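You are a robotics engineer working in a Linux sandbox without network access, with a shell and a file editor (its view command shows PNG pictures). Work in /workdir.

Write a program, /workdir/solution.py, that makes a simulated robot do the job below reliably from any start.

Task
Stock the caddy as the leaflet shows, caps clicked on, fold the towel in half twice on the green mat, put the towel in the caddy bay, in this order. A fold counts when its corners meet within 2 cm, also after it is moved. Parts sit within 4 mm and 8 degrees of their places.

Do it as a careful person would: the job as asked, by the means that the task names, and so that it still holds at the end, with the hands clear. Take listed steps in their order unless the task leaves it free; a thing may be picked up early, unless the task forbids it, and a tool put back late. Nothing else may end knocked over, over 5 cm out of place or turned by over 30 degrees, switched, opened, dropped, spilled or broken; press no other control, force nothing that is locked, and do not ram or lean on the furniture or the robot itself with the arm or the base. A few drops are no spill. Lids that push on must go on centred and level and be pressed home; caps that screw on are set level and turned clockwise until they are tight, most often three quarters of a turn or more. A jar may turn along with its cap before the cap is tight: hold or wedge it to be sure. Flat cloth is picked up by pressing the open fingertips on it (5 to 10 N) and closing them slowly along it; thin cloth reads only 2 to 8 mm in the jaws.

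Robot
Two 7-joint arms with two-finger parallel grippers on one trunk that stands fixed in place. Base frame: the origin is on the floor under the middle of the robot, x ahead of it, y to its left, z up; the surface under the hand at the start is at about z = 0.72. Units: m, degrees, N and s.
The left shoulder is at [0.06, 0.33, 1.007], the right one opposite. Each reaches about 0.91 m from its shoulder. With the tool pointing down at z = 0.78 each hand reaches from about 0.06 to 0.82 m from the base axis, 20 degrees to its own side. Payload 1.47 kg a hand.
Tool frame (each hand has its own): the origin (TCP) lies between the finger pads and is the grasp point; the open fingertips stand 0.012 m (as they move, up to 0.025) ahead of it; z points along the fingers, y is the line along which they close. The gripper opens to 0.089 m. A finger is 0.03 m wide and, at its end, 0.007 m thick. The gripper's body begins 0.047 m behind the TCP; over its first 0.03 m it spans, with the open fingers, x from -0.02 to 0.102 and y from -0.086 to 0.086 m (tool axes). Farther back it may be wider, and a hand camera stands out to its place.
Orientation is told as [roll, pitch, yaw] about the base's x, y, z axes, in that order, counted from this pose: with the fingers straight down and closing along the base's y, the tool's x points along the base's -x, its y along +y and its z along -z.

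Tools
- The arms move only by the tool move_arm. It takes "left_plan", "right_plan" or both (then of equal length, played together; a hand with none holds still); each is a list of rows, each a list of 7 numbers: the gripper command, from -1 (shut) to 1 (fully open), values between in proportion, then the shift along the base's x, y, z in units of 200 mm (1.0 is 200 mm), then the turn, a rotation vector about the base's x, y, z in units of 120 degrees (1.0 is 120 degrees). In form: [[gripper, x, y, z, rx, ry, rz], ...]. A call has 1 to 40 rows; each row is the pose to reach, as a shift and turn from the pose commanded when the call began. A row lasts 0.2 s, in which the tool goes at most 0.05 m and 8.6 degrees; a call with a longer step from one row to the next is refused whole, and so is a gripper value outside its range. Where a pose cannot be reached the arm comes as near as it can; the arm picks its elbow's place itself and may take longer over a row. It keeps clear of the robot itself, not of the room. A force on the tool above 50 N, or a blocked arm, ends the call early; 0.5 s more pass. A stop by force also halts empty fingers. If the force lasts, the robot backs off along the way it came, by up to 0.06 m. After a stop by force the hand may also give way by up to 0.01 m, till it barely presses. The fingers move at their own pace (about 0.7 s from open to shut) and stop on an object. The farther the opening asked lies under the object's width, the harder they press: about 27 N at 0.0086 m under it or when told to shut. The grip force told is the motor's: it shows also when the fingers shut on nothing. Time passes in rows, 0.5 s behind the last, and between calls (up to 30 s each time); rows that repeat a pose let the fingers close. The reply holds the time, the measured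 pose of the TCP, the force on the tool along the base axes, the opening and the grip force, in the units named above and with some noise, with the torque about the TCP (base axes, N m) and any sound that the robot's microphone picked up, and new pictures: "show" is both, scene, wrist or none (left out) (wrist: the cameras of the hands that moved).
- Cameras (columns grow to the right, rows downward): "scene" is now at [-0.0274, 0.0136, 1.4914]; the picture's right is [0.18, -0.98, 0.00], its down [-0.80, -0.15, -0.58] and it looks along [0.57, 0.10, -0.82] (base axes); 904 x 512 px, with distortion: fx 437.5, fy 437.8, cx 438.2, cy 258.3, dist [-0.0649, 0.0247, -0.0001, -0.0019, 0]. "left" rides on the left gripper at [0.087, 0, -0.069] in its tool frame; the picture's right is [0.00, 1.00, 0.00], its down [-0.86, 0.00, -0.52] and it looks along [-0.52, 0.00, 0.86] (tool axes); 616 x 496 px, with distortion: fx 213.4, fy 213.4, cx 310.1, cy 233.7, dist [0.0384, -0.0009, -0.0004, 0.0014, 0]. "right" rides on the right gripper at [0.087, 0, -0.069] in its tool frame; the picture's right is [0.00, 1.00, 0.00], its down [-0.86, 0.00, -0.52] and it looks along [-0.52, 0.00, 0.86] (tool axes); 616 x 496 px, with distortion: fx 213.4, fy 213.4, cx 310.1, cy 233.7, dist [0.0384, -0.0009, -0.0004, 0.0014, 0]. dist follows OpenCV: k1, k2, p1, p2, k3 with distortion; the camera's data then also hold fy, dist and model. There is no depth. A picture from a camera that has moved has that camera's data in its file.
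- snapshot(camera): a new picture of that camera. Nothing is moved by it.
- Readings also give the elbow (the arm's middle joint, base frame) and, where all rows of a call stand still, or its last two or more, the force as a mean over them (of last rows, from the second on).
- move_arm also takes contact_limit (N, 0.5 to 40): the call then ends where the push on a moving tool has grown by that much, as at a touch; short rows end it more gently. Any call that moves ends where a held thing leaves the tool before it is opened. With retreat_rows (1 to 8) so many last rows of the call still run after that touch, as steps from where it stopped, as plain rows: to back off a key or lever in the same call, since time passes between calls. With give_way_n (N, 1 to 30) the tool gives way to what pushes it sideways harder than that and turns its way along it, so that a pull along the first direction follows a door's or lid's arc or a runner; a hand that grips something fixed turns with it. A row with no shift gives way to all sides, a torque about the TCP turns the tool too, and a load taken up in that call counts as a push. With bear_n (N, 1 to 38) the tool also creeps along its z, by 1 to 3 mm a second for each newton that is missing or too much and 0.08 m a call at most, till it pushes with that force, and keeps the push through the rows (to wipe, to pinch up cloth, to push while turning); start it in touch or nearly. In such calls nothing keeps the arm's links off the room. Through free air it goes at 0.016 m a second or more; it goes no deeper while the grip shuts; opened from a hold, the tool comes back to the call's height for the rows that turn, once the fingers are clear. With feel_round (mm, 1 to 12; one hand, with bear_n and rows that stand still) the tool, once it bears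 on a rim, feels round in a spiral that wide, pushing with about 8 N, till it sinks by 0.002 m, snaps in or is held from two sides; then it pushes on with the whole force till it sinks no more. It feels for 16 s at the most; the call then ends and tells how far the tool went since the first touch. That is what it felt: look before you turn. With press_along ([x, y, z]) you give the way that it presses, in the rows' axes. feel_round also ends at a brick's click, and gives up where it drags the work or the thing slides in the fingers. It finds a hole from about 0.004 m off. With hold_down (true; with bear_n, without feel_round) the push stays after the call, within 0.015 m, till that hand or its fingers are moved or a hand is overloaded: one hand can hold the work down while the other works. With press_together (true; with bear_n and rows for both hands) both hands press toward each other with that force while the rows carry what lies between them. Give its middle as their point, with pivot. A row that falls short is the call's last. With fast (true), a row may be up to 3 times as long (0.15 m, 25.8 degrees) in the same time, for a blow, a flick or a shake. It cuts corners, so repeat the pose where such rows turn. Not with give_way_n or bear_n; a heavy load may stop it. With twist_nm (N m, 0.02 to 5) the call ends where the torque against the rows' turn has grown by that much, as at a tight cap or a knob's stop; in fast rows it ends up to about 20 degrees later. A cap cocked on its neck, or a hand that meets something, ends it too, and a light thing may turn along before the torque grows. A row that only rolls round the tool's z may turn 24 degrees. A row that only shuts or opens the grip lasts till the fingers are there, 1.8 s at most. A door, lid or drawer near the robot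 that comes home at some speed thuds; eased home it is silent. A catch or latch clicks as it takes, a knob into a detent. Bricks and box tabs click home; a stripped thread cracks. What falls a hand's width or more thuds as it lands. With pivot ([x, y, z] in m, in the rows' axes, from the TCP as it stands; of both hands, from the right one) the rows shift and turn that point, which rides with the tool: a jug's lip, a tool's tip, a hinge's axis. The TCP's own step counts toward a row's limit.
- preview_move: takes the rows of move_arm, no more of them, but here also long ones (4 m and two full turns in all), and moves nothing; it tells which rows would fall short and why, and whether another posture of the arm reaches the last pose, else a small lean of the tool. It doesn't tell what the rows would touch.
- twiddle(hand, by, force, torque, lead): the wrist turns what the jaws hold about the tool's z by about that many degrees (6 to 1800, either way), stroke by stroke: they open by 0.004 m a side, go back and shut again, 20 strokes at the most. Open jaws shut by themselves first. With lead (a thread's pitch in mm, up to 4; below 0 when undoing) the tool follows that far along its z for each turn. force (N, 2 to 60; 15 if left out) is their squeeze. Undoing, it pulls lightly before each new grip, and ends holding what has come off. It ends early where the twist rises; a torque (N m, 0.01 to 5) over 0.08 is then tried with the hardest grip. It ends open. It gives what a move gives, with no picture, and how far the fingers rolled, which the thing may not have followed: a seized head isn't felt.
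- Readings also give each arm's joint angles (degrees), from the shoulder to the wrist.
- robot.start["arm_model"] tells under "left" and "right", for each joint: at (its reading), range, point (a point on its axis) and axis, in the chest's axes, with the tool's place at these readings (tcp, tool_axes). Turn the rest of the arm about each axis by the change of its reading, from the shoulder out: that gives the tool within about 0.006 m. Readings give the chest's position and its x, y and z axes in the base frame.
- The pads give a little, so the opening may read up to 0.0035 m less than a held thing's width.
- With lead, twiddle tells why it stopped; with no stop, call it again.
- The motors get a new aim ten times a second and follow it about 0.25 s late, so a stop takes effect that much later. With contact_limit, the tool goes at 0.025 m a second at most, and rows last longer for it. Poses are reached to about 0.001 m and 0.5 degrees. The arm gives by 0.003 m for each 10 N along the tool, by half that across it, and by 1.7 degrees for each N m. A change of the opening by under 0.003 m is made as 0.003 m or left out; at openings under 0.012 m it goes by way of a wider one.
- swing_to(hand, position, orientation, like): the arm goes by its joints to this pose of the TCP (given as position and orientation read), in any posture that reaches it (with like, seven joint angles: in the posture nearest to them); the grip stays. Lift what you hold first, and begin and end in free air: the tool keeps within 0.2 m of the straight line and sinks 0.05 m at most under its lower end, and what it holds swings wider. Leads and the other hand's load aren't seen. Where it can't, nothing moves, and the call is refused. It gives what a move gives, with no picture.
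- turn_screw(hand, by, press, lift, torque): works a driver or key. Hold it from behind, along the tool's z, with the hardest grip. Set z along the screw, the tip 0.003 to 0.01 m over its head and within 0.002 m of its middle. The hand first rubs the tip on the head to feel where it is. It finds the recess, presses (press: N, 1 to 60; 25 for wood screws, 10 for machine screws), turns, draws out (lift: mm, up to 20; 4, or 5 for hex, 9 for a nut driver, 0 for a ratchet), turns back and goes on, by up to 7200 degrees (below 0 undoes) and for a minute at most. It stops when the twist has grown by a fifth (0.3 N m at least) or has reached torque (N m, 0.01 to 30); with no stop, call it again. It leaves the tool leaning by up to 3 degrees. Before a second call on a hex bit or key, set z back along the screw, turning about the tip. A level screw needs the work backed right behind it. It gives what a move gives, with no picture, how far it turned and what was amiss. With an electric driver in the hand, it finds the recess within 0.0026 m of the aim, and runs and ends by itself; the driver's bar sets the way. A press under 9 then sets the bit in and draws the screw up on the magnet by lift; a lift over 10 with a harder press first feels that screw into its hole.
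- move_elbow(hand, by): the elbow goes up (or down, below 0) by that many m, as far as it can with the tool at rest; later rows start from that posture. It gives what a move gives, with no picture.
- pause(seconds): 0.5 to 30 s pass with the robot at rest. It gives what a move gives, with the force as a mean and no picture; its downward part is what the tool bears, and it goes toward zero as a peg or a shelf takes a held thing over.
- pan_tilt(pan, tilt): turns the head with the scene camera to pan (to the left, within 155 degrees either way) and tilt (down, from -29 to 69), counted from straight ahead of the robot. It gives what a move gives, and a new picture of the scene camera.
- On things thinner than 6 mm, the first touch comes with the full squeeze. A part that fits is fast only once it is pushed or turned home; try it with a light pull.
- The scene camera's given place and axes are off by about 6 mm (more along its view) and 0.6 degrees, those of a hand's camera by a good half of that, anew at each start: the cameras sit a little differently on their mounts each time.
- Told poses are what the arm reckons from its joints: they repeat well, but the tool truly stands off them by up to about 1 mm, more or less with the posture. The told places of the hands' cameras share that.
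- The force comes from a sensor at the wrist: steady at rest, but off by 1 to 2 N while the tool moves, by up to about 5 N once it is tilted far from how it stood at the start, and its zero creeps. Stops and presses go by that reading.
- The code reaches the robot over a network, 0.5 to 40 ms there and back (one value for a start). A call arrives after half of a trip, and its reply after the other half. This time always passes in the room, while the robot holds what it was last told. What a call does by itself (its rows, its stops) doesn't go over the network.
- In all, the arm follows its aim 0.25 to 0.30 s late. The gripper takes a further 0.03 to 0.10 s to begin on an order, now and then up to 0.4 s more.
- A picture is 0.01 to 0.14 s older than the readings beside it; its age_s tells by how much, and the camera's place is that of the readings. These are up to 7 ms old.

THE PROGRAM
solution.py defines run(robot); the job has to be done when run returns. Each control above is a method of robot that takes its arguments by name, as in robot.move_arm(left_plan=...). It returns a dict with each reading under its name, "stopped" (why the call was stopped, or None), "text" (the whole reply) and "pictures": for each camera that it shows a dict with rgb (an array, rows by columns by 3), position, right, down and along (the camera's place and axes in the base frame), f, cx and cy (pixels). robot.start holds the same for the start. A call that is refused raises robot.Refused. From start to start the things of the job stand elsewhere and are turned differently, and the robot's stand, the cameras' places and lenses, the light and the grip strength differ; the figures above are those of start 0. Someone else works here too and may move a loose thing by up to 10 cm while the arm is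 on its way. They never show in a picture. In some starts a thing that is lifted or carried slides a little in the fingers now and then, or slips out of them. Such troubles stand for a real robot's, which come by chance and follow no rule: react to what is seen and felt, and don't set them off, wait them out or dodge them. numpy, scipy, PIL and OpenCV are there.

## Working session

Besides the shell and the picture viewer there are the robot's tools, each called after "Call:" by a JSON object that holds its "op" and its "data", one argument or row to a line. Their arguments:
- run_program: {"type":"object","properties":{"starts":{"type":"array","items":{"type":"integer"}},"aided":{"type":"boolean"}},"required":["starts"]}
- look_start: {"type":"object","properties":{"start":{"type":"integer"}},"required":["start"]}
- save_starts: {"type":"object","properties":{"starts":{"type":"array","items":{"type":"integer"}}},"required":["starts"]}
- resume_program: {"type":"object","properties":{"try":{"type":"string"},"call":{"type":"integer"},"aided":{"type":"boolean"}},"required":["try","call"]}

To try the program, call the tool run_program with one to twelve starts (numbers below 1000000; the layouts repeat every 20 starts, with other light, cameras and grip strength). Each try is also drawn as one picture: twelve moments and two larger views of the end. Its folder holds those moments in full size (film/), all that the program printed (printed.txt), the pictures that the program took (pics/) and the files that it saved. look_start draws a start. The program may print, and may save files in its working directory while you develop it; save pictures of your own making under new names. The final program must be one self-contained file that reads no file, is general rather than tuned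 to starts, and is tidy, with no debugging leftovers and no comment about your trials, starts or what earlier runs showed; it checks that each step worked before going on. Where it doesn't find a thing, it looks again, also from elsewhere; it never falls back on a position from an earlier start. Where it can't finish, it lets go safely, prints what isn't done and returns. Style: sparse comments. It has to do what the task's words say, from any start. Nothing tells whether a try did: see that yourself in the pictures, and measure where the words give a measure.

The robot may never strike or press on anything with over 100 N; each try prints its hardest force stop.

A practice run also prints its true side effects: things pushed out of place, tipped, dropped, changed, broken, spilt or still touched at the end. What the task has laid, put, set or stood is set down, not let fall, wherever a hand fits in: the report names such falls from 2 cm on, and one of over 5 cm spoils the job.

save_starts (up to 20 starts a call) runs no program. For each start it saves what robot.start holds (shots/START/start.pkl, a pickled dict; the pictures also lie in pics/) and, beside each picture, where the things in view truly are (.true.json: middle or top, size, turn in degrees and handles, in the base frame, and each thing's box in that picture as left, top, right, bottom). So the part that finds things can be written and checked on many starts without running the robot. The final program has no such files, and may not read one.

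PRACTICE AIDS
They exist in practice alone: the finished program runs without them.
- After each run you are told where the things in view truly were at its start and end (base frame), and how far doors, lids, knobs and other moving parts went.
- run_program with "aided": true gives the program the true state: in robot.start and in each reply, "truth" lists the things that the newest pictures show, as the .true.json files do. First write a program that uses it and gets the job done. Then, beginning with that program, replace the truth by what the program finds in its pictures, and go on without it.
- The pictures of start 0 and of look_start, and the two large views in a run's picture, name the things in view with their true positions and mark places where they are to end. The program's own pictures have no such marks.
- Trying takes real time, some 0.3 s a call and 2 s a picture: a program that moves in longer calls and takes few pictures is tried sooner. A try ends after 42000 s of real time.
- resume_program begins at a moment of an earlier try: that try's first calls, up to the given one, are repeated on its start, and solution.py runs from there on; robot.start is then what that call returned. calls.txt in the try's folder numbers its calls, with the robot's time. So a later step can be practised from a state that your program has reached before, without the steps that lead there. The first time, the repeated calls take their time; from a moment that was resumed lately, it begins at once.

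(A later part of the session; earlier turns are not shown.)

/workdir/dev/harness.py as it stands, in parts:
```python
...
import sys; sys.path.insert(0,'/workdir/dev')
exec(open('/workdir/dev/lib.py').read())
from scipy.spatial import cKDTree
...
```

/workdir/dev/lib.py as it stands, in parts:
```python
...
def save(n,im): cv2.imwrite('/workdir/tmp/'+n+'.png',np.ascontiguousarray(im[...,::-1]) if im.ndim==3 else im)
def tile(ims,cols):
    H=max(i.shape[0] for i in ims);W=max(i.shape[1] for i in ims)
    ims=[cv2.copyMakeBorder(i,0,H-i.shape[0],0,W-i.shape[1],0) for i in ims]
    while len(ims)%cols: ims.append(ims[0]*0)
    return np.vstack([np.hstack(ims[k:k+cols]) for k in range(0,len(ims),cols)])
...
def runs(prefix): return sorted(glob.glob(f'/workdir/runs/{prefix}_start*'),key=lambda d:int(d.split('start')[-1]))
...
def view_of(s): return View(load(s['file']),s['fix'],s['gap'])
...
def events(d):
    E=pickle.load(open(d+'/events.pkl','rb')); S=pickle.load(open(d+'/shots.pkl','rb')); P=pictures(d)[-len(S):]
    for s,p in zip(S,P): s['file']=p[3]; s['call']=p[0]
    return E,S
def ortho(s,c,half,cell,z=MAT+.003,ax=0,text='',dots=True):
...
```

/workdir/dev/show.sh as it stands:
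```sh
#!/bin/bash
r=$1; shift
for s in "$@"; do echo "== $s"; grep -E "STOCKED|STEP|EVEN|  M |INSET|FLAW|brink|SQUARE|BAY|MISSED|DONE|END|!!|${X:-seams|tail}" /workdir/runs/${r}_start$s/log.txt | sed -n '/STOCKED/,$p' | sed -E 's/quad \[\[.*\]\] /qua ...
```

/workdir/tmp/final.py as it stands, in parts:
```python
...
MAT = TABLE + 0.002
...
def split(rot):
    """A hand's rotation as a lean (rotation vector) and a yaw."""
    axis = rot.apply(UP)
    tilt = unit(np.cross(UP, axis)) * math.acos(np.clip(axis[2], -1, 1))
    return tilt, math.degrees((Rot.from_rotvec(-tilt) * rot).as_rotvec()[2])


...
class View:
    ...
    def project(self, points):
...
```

```bash
cd /workdir && ls -la --time-style=full-iso runs/054_start*/film.png | awk '{print $7,$9}'; X="seams|tail|quad|scoop" dev/show.sh 054 346 355 357 358 | grep -v "STOCKED\|M round\|END" | cut -c1-150; X="scoop" dev/show.sh 054 349 | head -12
```

```text
00:00:00.000000000 runs/054_start340/film.png
00:00:00.000000000 runs/054_start342/film.png
00:00:00.000000000 runs/054_start343/film.png
00:00:00.000000000 runs/054_start345/film.png
00:00:00.000000000 runs/054_start346/film.png
00:00:00.000000000 runs/054_start349/film.png
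00:00:00.000000000 runs/054_start350/film.png
00:00:00.000000000 runs/054_start351/film.png
00:00:00.000000000 runs/054_start354/film.png
00:00:00.000000000 runs/054_start355/film.png
00:00:00.000000000 runs/054_start357/film.png
00:00:00.000000000 runs/054_start358/film.png
== 346
brink 66.0 0.0143 [-0.4  0.3 -0.1] stopped in row 7 (left hand): the force on the tool changed by as much as was asked
STEP 73.0 loose
 quad sides [0.145 0.161 0.232 0.196] skew 0.041 gaps [0.009 0.003 0.035 0.032] filled 0.928
 scoop left [0.495 0.08 ] 5 from [0.504 0.08 ] 6 c 3 at 30 z 0.723
 tail 0.358 39 c 1 at 13 z 0.736
 scoop left [0.529 0.084] 54 from [0.537 0.096] 39 c 1 at 5 z 0.733
 !! 113.2 ['stopped in row 2 (left hand): the held thing left the tool
 tail 0.398 68 c 3 at 5 z 0.74
 scoop right [ 0.636 -0.046] 80 from [ 0.636 -0.044] 68 c 3 at 4 z 0.74
 !! 138.1 ['stopped in row 2 (right hand): the held thing left the tool
 seams {'left': 8,'right': 19} right ['c 2 at 5 z 0.723','c 0 at 5 z 0.723']
 scoop right [0.517 0.19 ] 14 from [0.523 0.184] 10 c 0 at 1 z 0.723
STEP 204.7 loose
 quad sides [0.321 0.271 0.319 0.257] skew 0.012 gaps [0.001 0.007 0.025 0.01 ] filled 0.976
 scoop left [0.446 0.076] 27 from [0.453 0.084] 24 c 0 at 9 z 0.723
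 tail 0.382 19 c 2 at 8 z 0.723
 scoop left [0.522 0.07 ] 5 from [0.532 0.063] 19 c 2 at 9 z 0.723
 tail 0.389 80 c 0 at 32 z 0.735
 scoop right [ 0.612 -0.053] 78 from [ 0.619 -0.024] 80 c 0 at 4 z 0.735
 !! 279.9 ['stopped in row 3 (right hand): the held thing left the tool
 seams {'left': 15,'right': 20} right ['c 1 at 8 z 0.723','c 3 at 42 z 0.745']
 scoop right [0.512 0.17 ] 30 from [0.539 0.21 ] -10 c 3 at 10 z 0.744
MISSED 299.9 the towel is not where it was
STEP 319.7 loose
 quad sides [0.13  0.1   0.147 0.132] skew 0.021 gaps [0.004 0.009 0.027 0.024] filled 0.934
 scoop left [0.592 0.302] -8 from [0.613 0.317] -30 c 3 at 31 z 0.725
== 355
brink 64.5 0.0157 [-1.5  0.6 -0.8] stopped in row 7 (left hand): the force on the tool changed by as much as was asked
STEP 71.3 loose
 quad sides [0.156 0.199 0.133 0.183] skew 0.005 gaps [0.01  0.012 0.025 0.008] filled 0.941
 scoop left [0.537 0.43 ] -78 from [0.561 0.439] -96 c 0 at 88 z 0.723
 tail 0.275 39 c 1 at 4 z 0.724
 scoop left [0.547 0.245] 39 from [0.547 0.248] 39 c 1 at 3 z 0.724
 tail 0.394 75 c 3 at 8 z 0.732
 scoop right [0.483 0.14 ] 77 from [0.484 0.146] 75 c 3 at 4 z 0.733
 seams {'left': 9,'right': 15} right ['c 2 at 5 z 0.723','c 0 at 3 z 0.723']
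 scoop right [0.421 0.372] 8 from [0.435 0.353] 4 c 0 at 4 z 0.724
STEP 221.8 loose
 quad sides [0.32  0.277 0.352 0.289] skew 0.015 gaps [0.007 0.002 0.012 0.008] filled 0.997
STEP 265.7 strip
 quad sides [0.272 0.178 0.277 0.162] skew 0.005 gaps [0.    0.014 0.007 0.005] filled 1.034
 EVEN 273.3 seen [-3,-3] -10 true [[-11,-17],[-3,-10]] z [-14,7,-13,2]
 EVEN 284.5 seen [9,6] -2 true [[-6,-15],[3,-2]] z [-3,6,-14,2]
 INSET 0.08
 M shut 297.4 o 0.0027 from tip [[-270,-99,5],[22,-70,-2],[6,-64,-14]] K1 in 273 {'grip': 28.1}
 M pulled 300.8 o 0.0027 from tip [[-262,-94,-44],[30,-45,-28],[3,-17,-55]] K1 in 128 {'depth': 0.019}
 M upright 303.2 o 0.0027 from tip [[-145,-83,-118],[25,-63,8],[12,-2,-40]] K1 in 128 goal err [-1,-7] {'axis': 93.224}
 M lean 305.2 o 0.0027 from tip [[-55,-75,-76],[-13,-71,6],[32,-12,-31]] K1 in 128 
 M down 307.4 max 75 plies [[3,3],[-1,5],[48,57]] z [1,5,12,9] K1-tip [-15,-75,-15] 0.0027
 M free 310.8 max 73 plies [[3,3],[-2,5],[45,58]] z [2,6,10,6] K1-tip [17,-82,-88] 0.0137
STEP 314.8 packet
 quad sides [0.132 0.17  0.143 0.166] skew 0.014 gaps [0.001 0.004 0.004 0.001] filled 1.109
STEP 314.8 spoilt
 quad sides [0.182 0.138 0.171 0.15 ] skew 0.027 gaps [0.004 0.001 0.004 0.005] filled 1.012
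== 357
brink 64.8 0.0117 [0.  0.9 0.7] stopped in row 8 (left hand): the force on the tool changed by as much as was asked
STEP 71.0 loose
 quad sides [0.163 0.17  0.213 0.187] skew 0.047 gaps [0.019 0.011 0.04  0.019] filled 0.950
 scoop left [0.424 0.045] -12 from [0.435 0.05 ] -17 c 3 at 12 z 0.723
 !! 80.7 ['stopped in row 2 (left hand): the held thing left the tool
 tail 0.409 37 c 1 at 6 z 0.728
 scoop left [ 0.43  -0.036] 38 from [ 0.436 -0.031] 37 c 1 at 2 z 0.728
 tail 0.406 31 c 3 at 4 z 0.725
 scoop right [0.4   0.006] 30 from [0.406 0.009] 31 c 3 at 2 z 0.725
 seams {'left': 15,'right': 36} right ['c 2 at 3 z 0.723','c 0 at 3 z 0.723']
 scoop right [0.398 0.157] 12 from [0.411 0.139] 13 c 0 at 1 z 0.723
STEP 213.8 loose
 quad sides [0.363 0.287 0.329 0.262] skew 0.001 gaps [0.009 0.01  0.009 0.004] filled 1.001
 scoop left [ 0.645 -0.085] 107 from [ 0.648 -0.082] 115 c 3 at 2 z 0.725
 scoop left [ 0.657 -0.08 ] 111 from [ 0.648 -0.082] 115 c 3 at 2 z 0.725
 tail 0.399 62 c 1 at 4 z 0.723
 scoop left [ 0.539 -0.1  ] 65 from [ 0.539 -0.096] 62 c 1 at 0 z 0.723
 !! 275.8 ['stopped in row 3 (left hand): the held thing left the tool
 tail 0.41 45 c 3 at 7 z 0.724
 scoop right [ 0.467 -0.071] 41 from [ 0.475 -0.067] 45 c 3 at 2 z 0.724
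 !! 301.6 ['stopped in row 2 (right hand): the held thing left the tool
 seams {'left': 10,'right': 18} right ['c 2 at 3 z 0.723','c 0 at 8 z 0.723']
 scoop right [0.434 0.143] 4 from [0.441 0.144] 2 c 0 at 9 z 0.724
STEP 368.7 loose
 quad sides [0.352 0.257 0.338 0.266] skew 0.024 gaps [0.016 0.001 0.004 0.008] filled 1.005
 scoop left [0.411 0.286] -61 from [0.419 0.289] -68 c 1 at 3 z 0.726
== 358
brink 63.1 0.0126 [0.9 1.3 0.2] stopped in row 8 (left hand): the force on the tool changed by as much as was asked
STEP 69.7 loose
 quad sides [0.18  0.184 0.255 0.177] skew 0.075 gaps [0.009 0.022 0.063 0.012] filled 0.901
 scoop left [0.421 0.243] 8 from [0.424 0.242] 11 c 3 at 2 z 0.723
 tail 0.377 38 c 1 at 41 z 0.744
 scoop left [0.416 0.172] 1 from [0.448 0.153] 38 c 1 at 11 z 0.744
 tail 0.414 56 c 3 at 3 z 0.723
 scoop right [0.528 0.041] 59 from [0.528 0.044] 56 c 3 at 1 z 0.723
 seams {'left': 10,'right': 20} right ['c 2 at 4 z 0.725','c 0 at 3 z 0.723']
 scoop right [0.414 0.297] 12 from [0.423 0.287] 9 c 0 at 1 z 0.723
STEP 216.3 loose
 quad sides [0.352 0.262 0.315 0.279] skew 0.046 gaps [0.009 0.009 0.006 0.007] filled 0.988
STEP 260.5 strip
 quad sides [0.273 0.158 0.273 0.168] skew 0.005 gaps [0.    0.008 0.001 0.007] filled 1.039
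 EVEN 268.8 seen [-3,-3] 0 true [[-23,-3],[-3,2]] z [-13,4,-17,3]
 EVEN 279.9 seen [-11,3] -2 true [[-16,-4],[2,0]] z [-13,7,-17,3]
 EVEN 291.4 seen [-11,5] 0 true [[-8,-4],[5,0]] z [-11,10,-15,3]
 !! 297.4 ['the right forearm leant on something,up to 58 N','hardest press of base,trunk or arm so far: 57 N','stopped in row 8 (right hand): the arm
 EVEN 300.9 seen [-11,5] 0 true [[-8,-4],[5,0]] z [-11,10,-15,3]
 !! 306.4 ['the right forearm leant on something,up to 57 N','hardest press of base,trunk or arm so far: 57 N','stopped in row 8 (right hand): the arm
 EVEN 309.8 seen [-11,5] -2 true [[-8,-4],[5,0]] z [-11,10,-15,3]
 FLAW the first fold is uneven
STEP 318.3 spoilt
 quad sides [0.158 0.287 0.185 0.268] skew 0.021 gaps [0.005 0.004 0.005 0.007] filled 0.995
== 349
STOCKED 25.1
brink 62.9 0.0138 [-0.9 -0.2  1.4] stopped in row 8 (left hand): the force on the tool changed by as much as was asked
STEP 69.4 loose
 scoop left [0.514 0.301] -32 from [0.556 0.334] -72 c 3 at 23 z 0.79
MISSED 73.9 the towel is not where it was
STEP 81.6 loose
 scoop left [0.514 0.3  ] -32 from [0.556 0.334] -72 c 3 at 23 z 0.79
MISSED 87.7 the towel is not where it was
STEP 94.7 loose
 scoop left [0.515 0.3  ] -33 from [0.557 0.332] -73 c 3 at 24 z 0.79
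MISSED 100.7 the towel is not where it was
```

```bash
cd /workdir/dev && cat > t66.py <<'E'
exec(open('/workdir/dev/lib.py').read())
run,tags,starts=sys.argv[1],sys.argv[2].split(','),sys.argv[3:]
ims=[]
for s in starts:
    E,S=events(f'/workdir/runs/{run}_start{s}')
    for tag in tags:
        tag,_,off=tag.partition('-')
        es=[e for e in E if e['tag']==tag]
        if not es: ims.append(np.zeros((240,300,3),np.uint8)); continue
        e=es[0]; sh=S[e['shot']-int(off or 0)]; v=view_of(sh)
        if sh['camera']=='scene':
            c=v.project(np.array(e['towel']['centre'] if 'centre' in e['towel'] else e['towel']['middle'])); x,y=int(c[0]),int(c[1])
            im=cv2.resize(cv2.copyMakeBorder(v.rgb,100,100,100,100,0)[y+100-72:y+100+72,x+100-90:x+100+90],(300,240),interpolation=cv2.INTER_CUBIC)
        else: im=cv2.resize(v.rgb,(300,240),interpolation=cv2.INTER_AREA)
        cv2.putText(im,f'{s} {tag}',(2,12),0,.45,(255,255,255),1); ims.append(im)
save('a',tile(ims,len(tags)))
E
python3 t66.py 054 pulled,upright,lean-1,down,free,square 342 351 343 345 354
```

```text
(no output)
```

View /workdir/tmp/a.png

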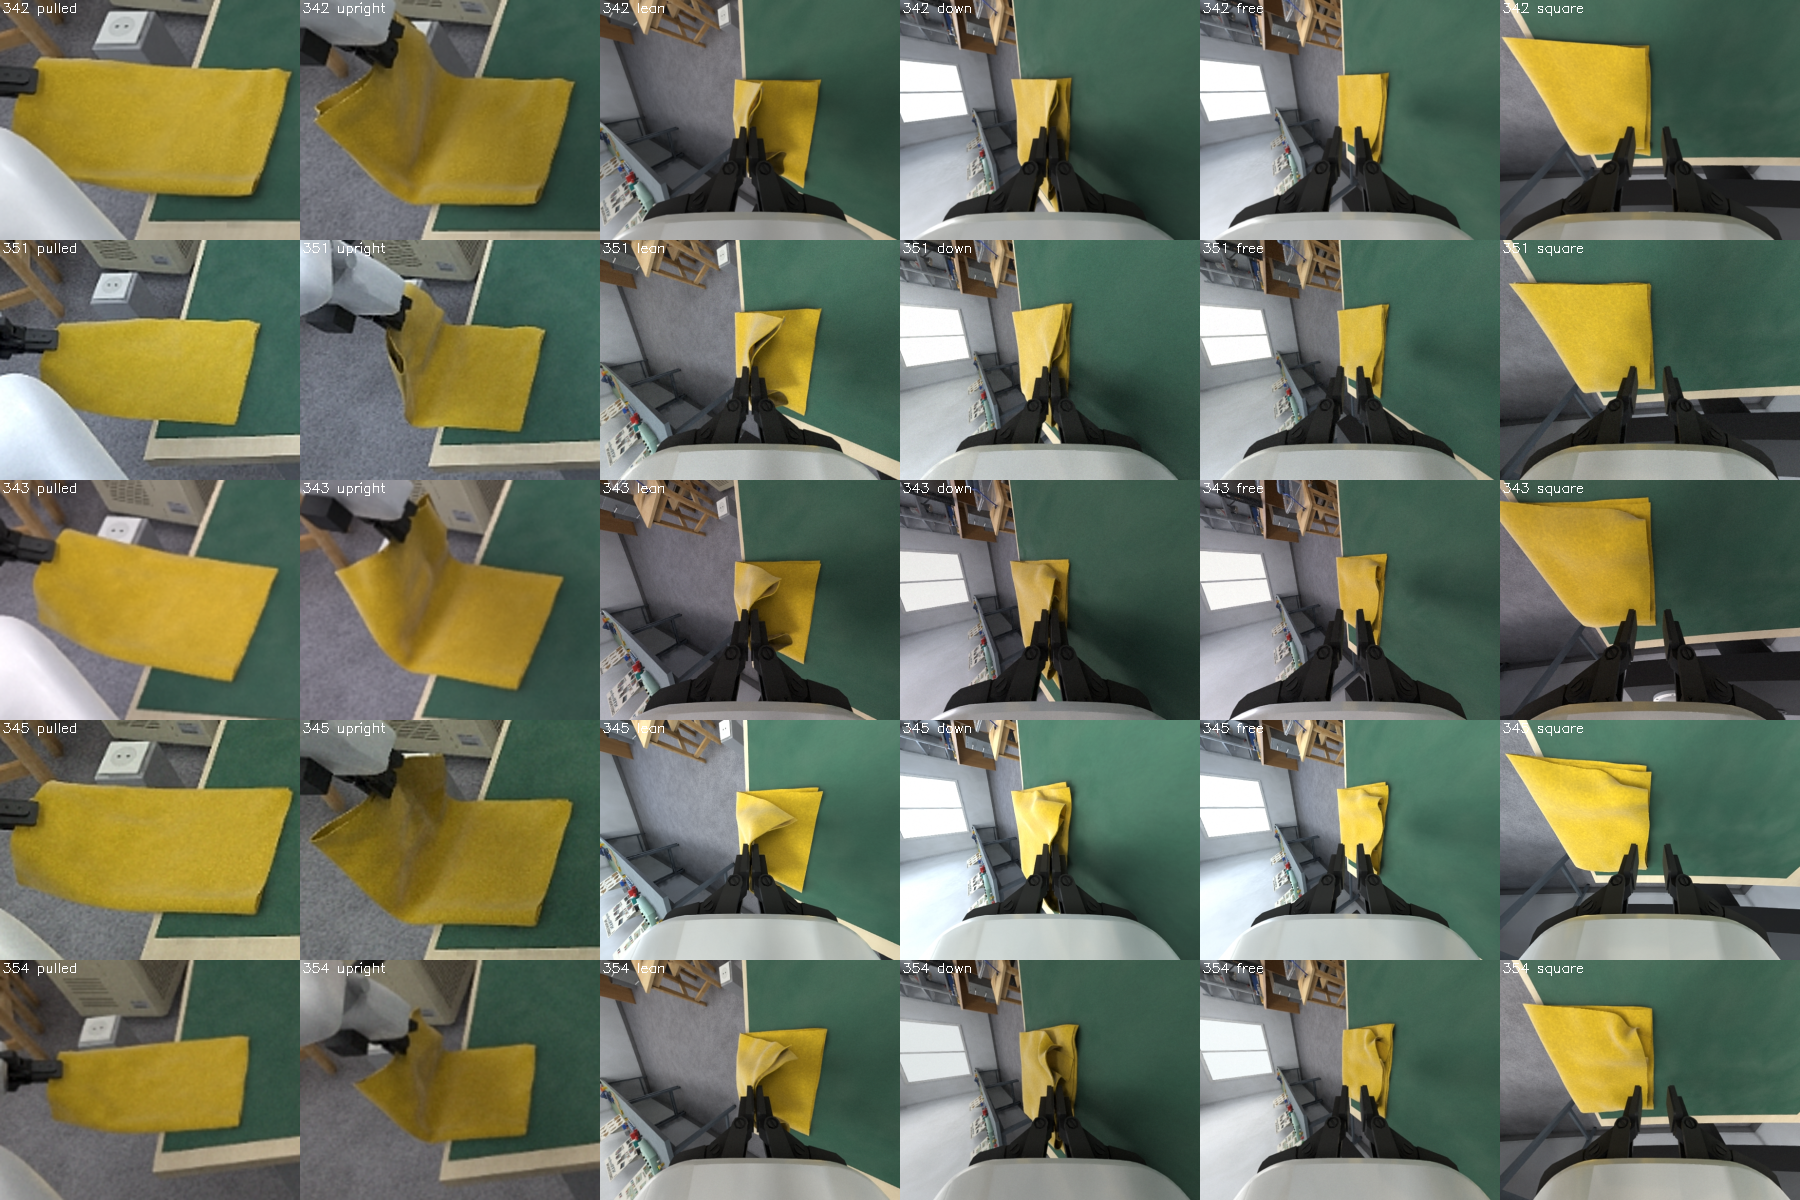

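```bash
cd /workdir/dev && python3 - <<'E'
s=open('t66.py').read()
s=s.replace("e=es[0];","e=es[-1];")
open('t66.py','w').write(s)
E
python3 t66.py 054 round,shut,hanging,overbay,laid,released,bay 342 351 343; cat /workdir/runs/054_start342/calls.txt | tail -3; ls /workdir/runs/054_start342/; stat -c '%w %z' /workdir/runs/054_start342/log.txt /workdir/runs/054_start349/log.txt /workdir/runs/054_start342
```

```text
198 358.0 s move_arm
199 361.0 s swing_to
200 361.1 s snapshot
calls.txt
events.pkl
film
film.png
log.txt
pics
printed.txt
shots.pkl
solution.py
states.pkl
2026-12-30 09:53:30.258683047 +0000 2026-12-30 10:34:01.358113316 +0000
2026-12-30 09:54:28.590685507 +0000 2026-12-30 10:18:51.401478964 +0000
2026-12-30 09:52:03.062679369 +0000 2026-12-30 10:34:24.914786580 +0000
```

View /workdir/tmp/a.png

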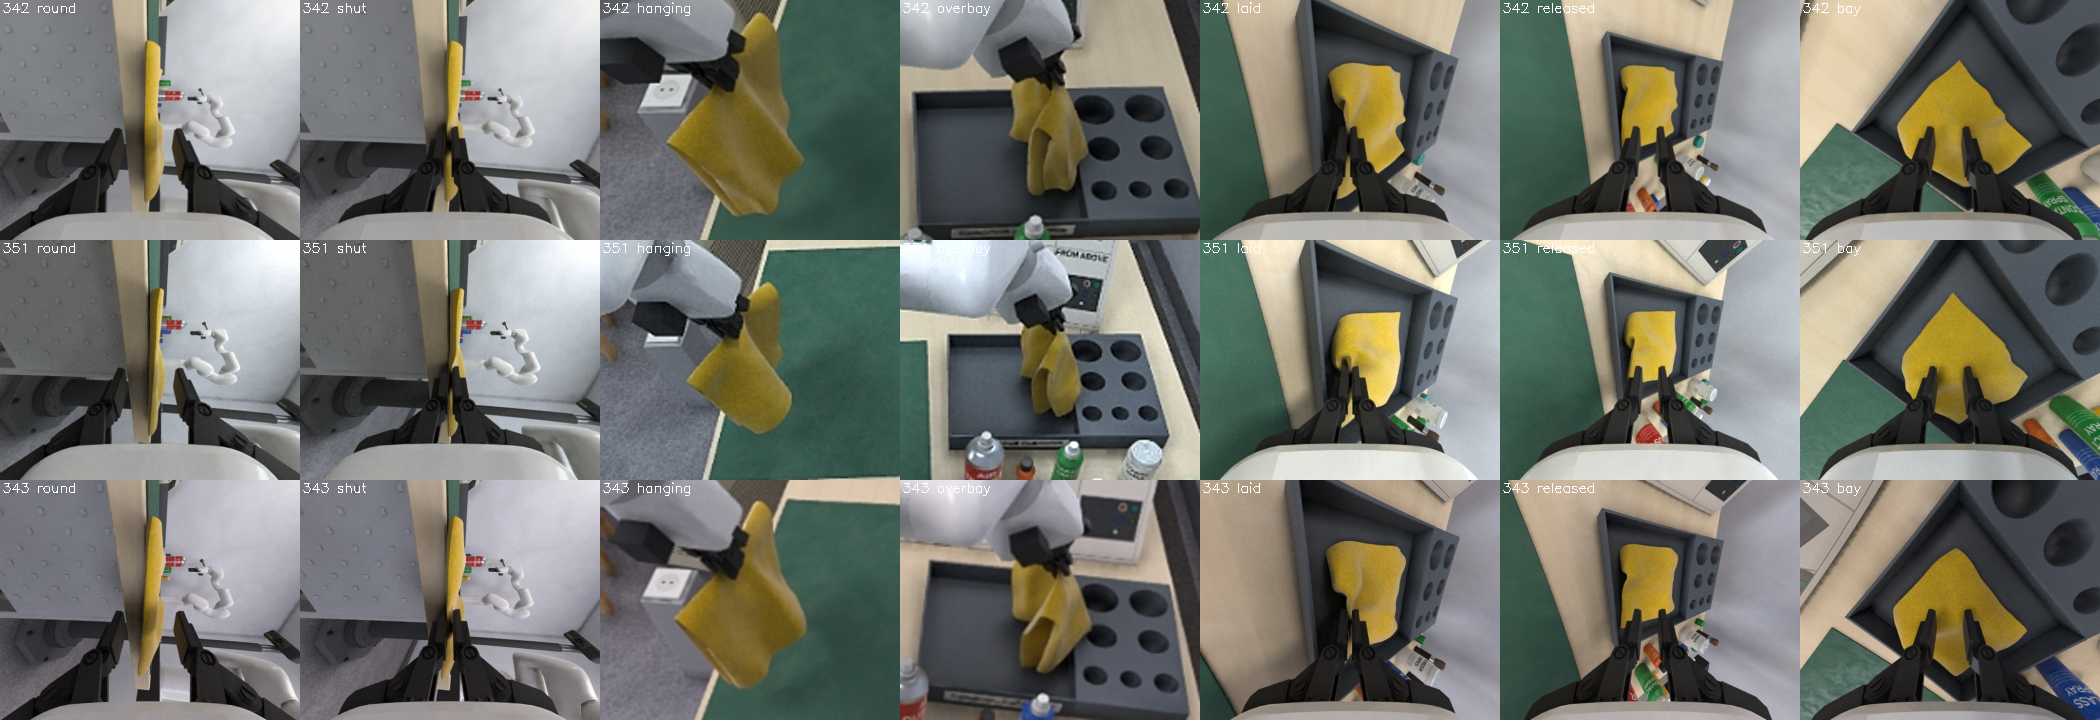

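```bash
cd /workdir/dev && grep -h "forearm" ../runs/054_start340/log.txt ../runs/054_start358/log.txt | cut -c1-520 | head -2; grep -h "blocked" ../runs/054_start354/log.txt | cut -c1-400; cat > t67.py <<'E'
exec(open('/workdir/dev/lib.py').read())
ims=[]
for d in runs(sys.argv[1]):
    E,S=events(d); st=[e for e in E if e['tag']=='step']
    for a,b in zip(st,st[1:]):
        if b['stage']=='loose' and b['t']-a['t']>100:
            c=b['c'][:,:2].mean(0); nxt=E[E.index(b)+1:] if False else [e for e in E if e['t']>b['t']]
            ok=any(e['tag']=='fold1' and e['t']<b['t']+25 for e in nxt)
            ims.append(ortho(S[b['shot']],c,.235,.0013,ax=-15,text=f"{d[-3:]} {'ok' if ok else 'REJ'} {np.round(np.linalg.norm(b['c']-np.roll(b['c'],1,0),axis=1)*1000).astype(int)} z{((b['c'][:,2]-MAT)*1000).round().astype(int)}"))
save('a',tile(ims,5))
E
python3 t67.py 054
```

```text
   !! 305.6 ['the right forearm leant on something, up to 54 N', 'hardest press of base, trunk or arm so far: 54 N', 'stopped in row 13 (right hand): the arm was blocked (forearm on something outside); the commanded pose is now the measured one'] [[-22, 20, -1, 136, 6, 14, -12], [44, 59, 12, 80, -19, 4, 3]]
   !! 297.4 ['the right forearm leant on something, up to 58 N', 'hardest press of base, trunk or arm so far: 57 N', 'stopped in row 8 (right hand): the arm was blocked (forearm on something outside); the commanded pose is now the measured one'] [[-14, 6, 0, 160, 0, 4, 2], [38, 48, 12, 101, -21, -5, 3]]
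   !! 139.2 ['stopped in row 1 (right hand): the arm was blocked (hand on something outside); the commanded pose is now the measured one'] [[34, 24, -1, 118, 16, 18, -32]]
```

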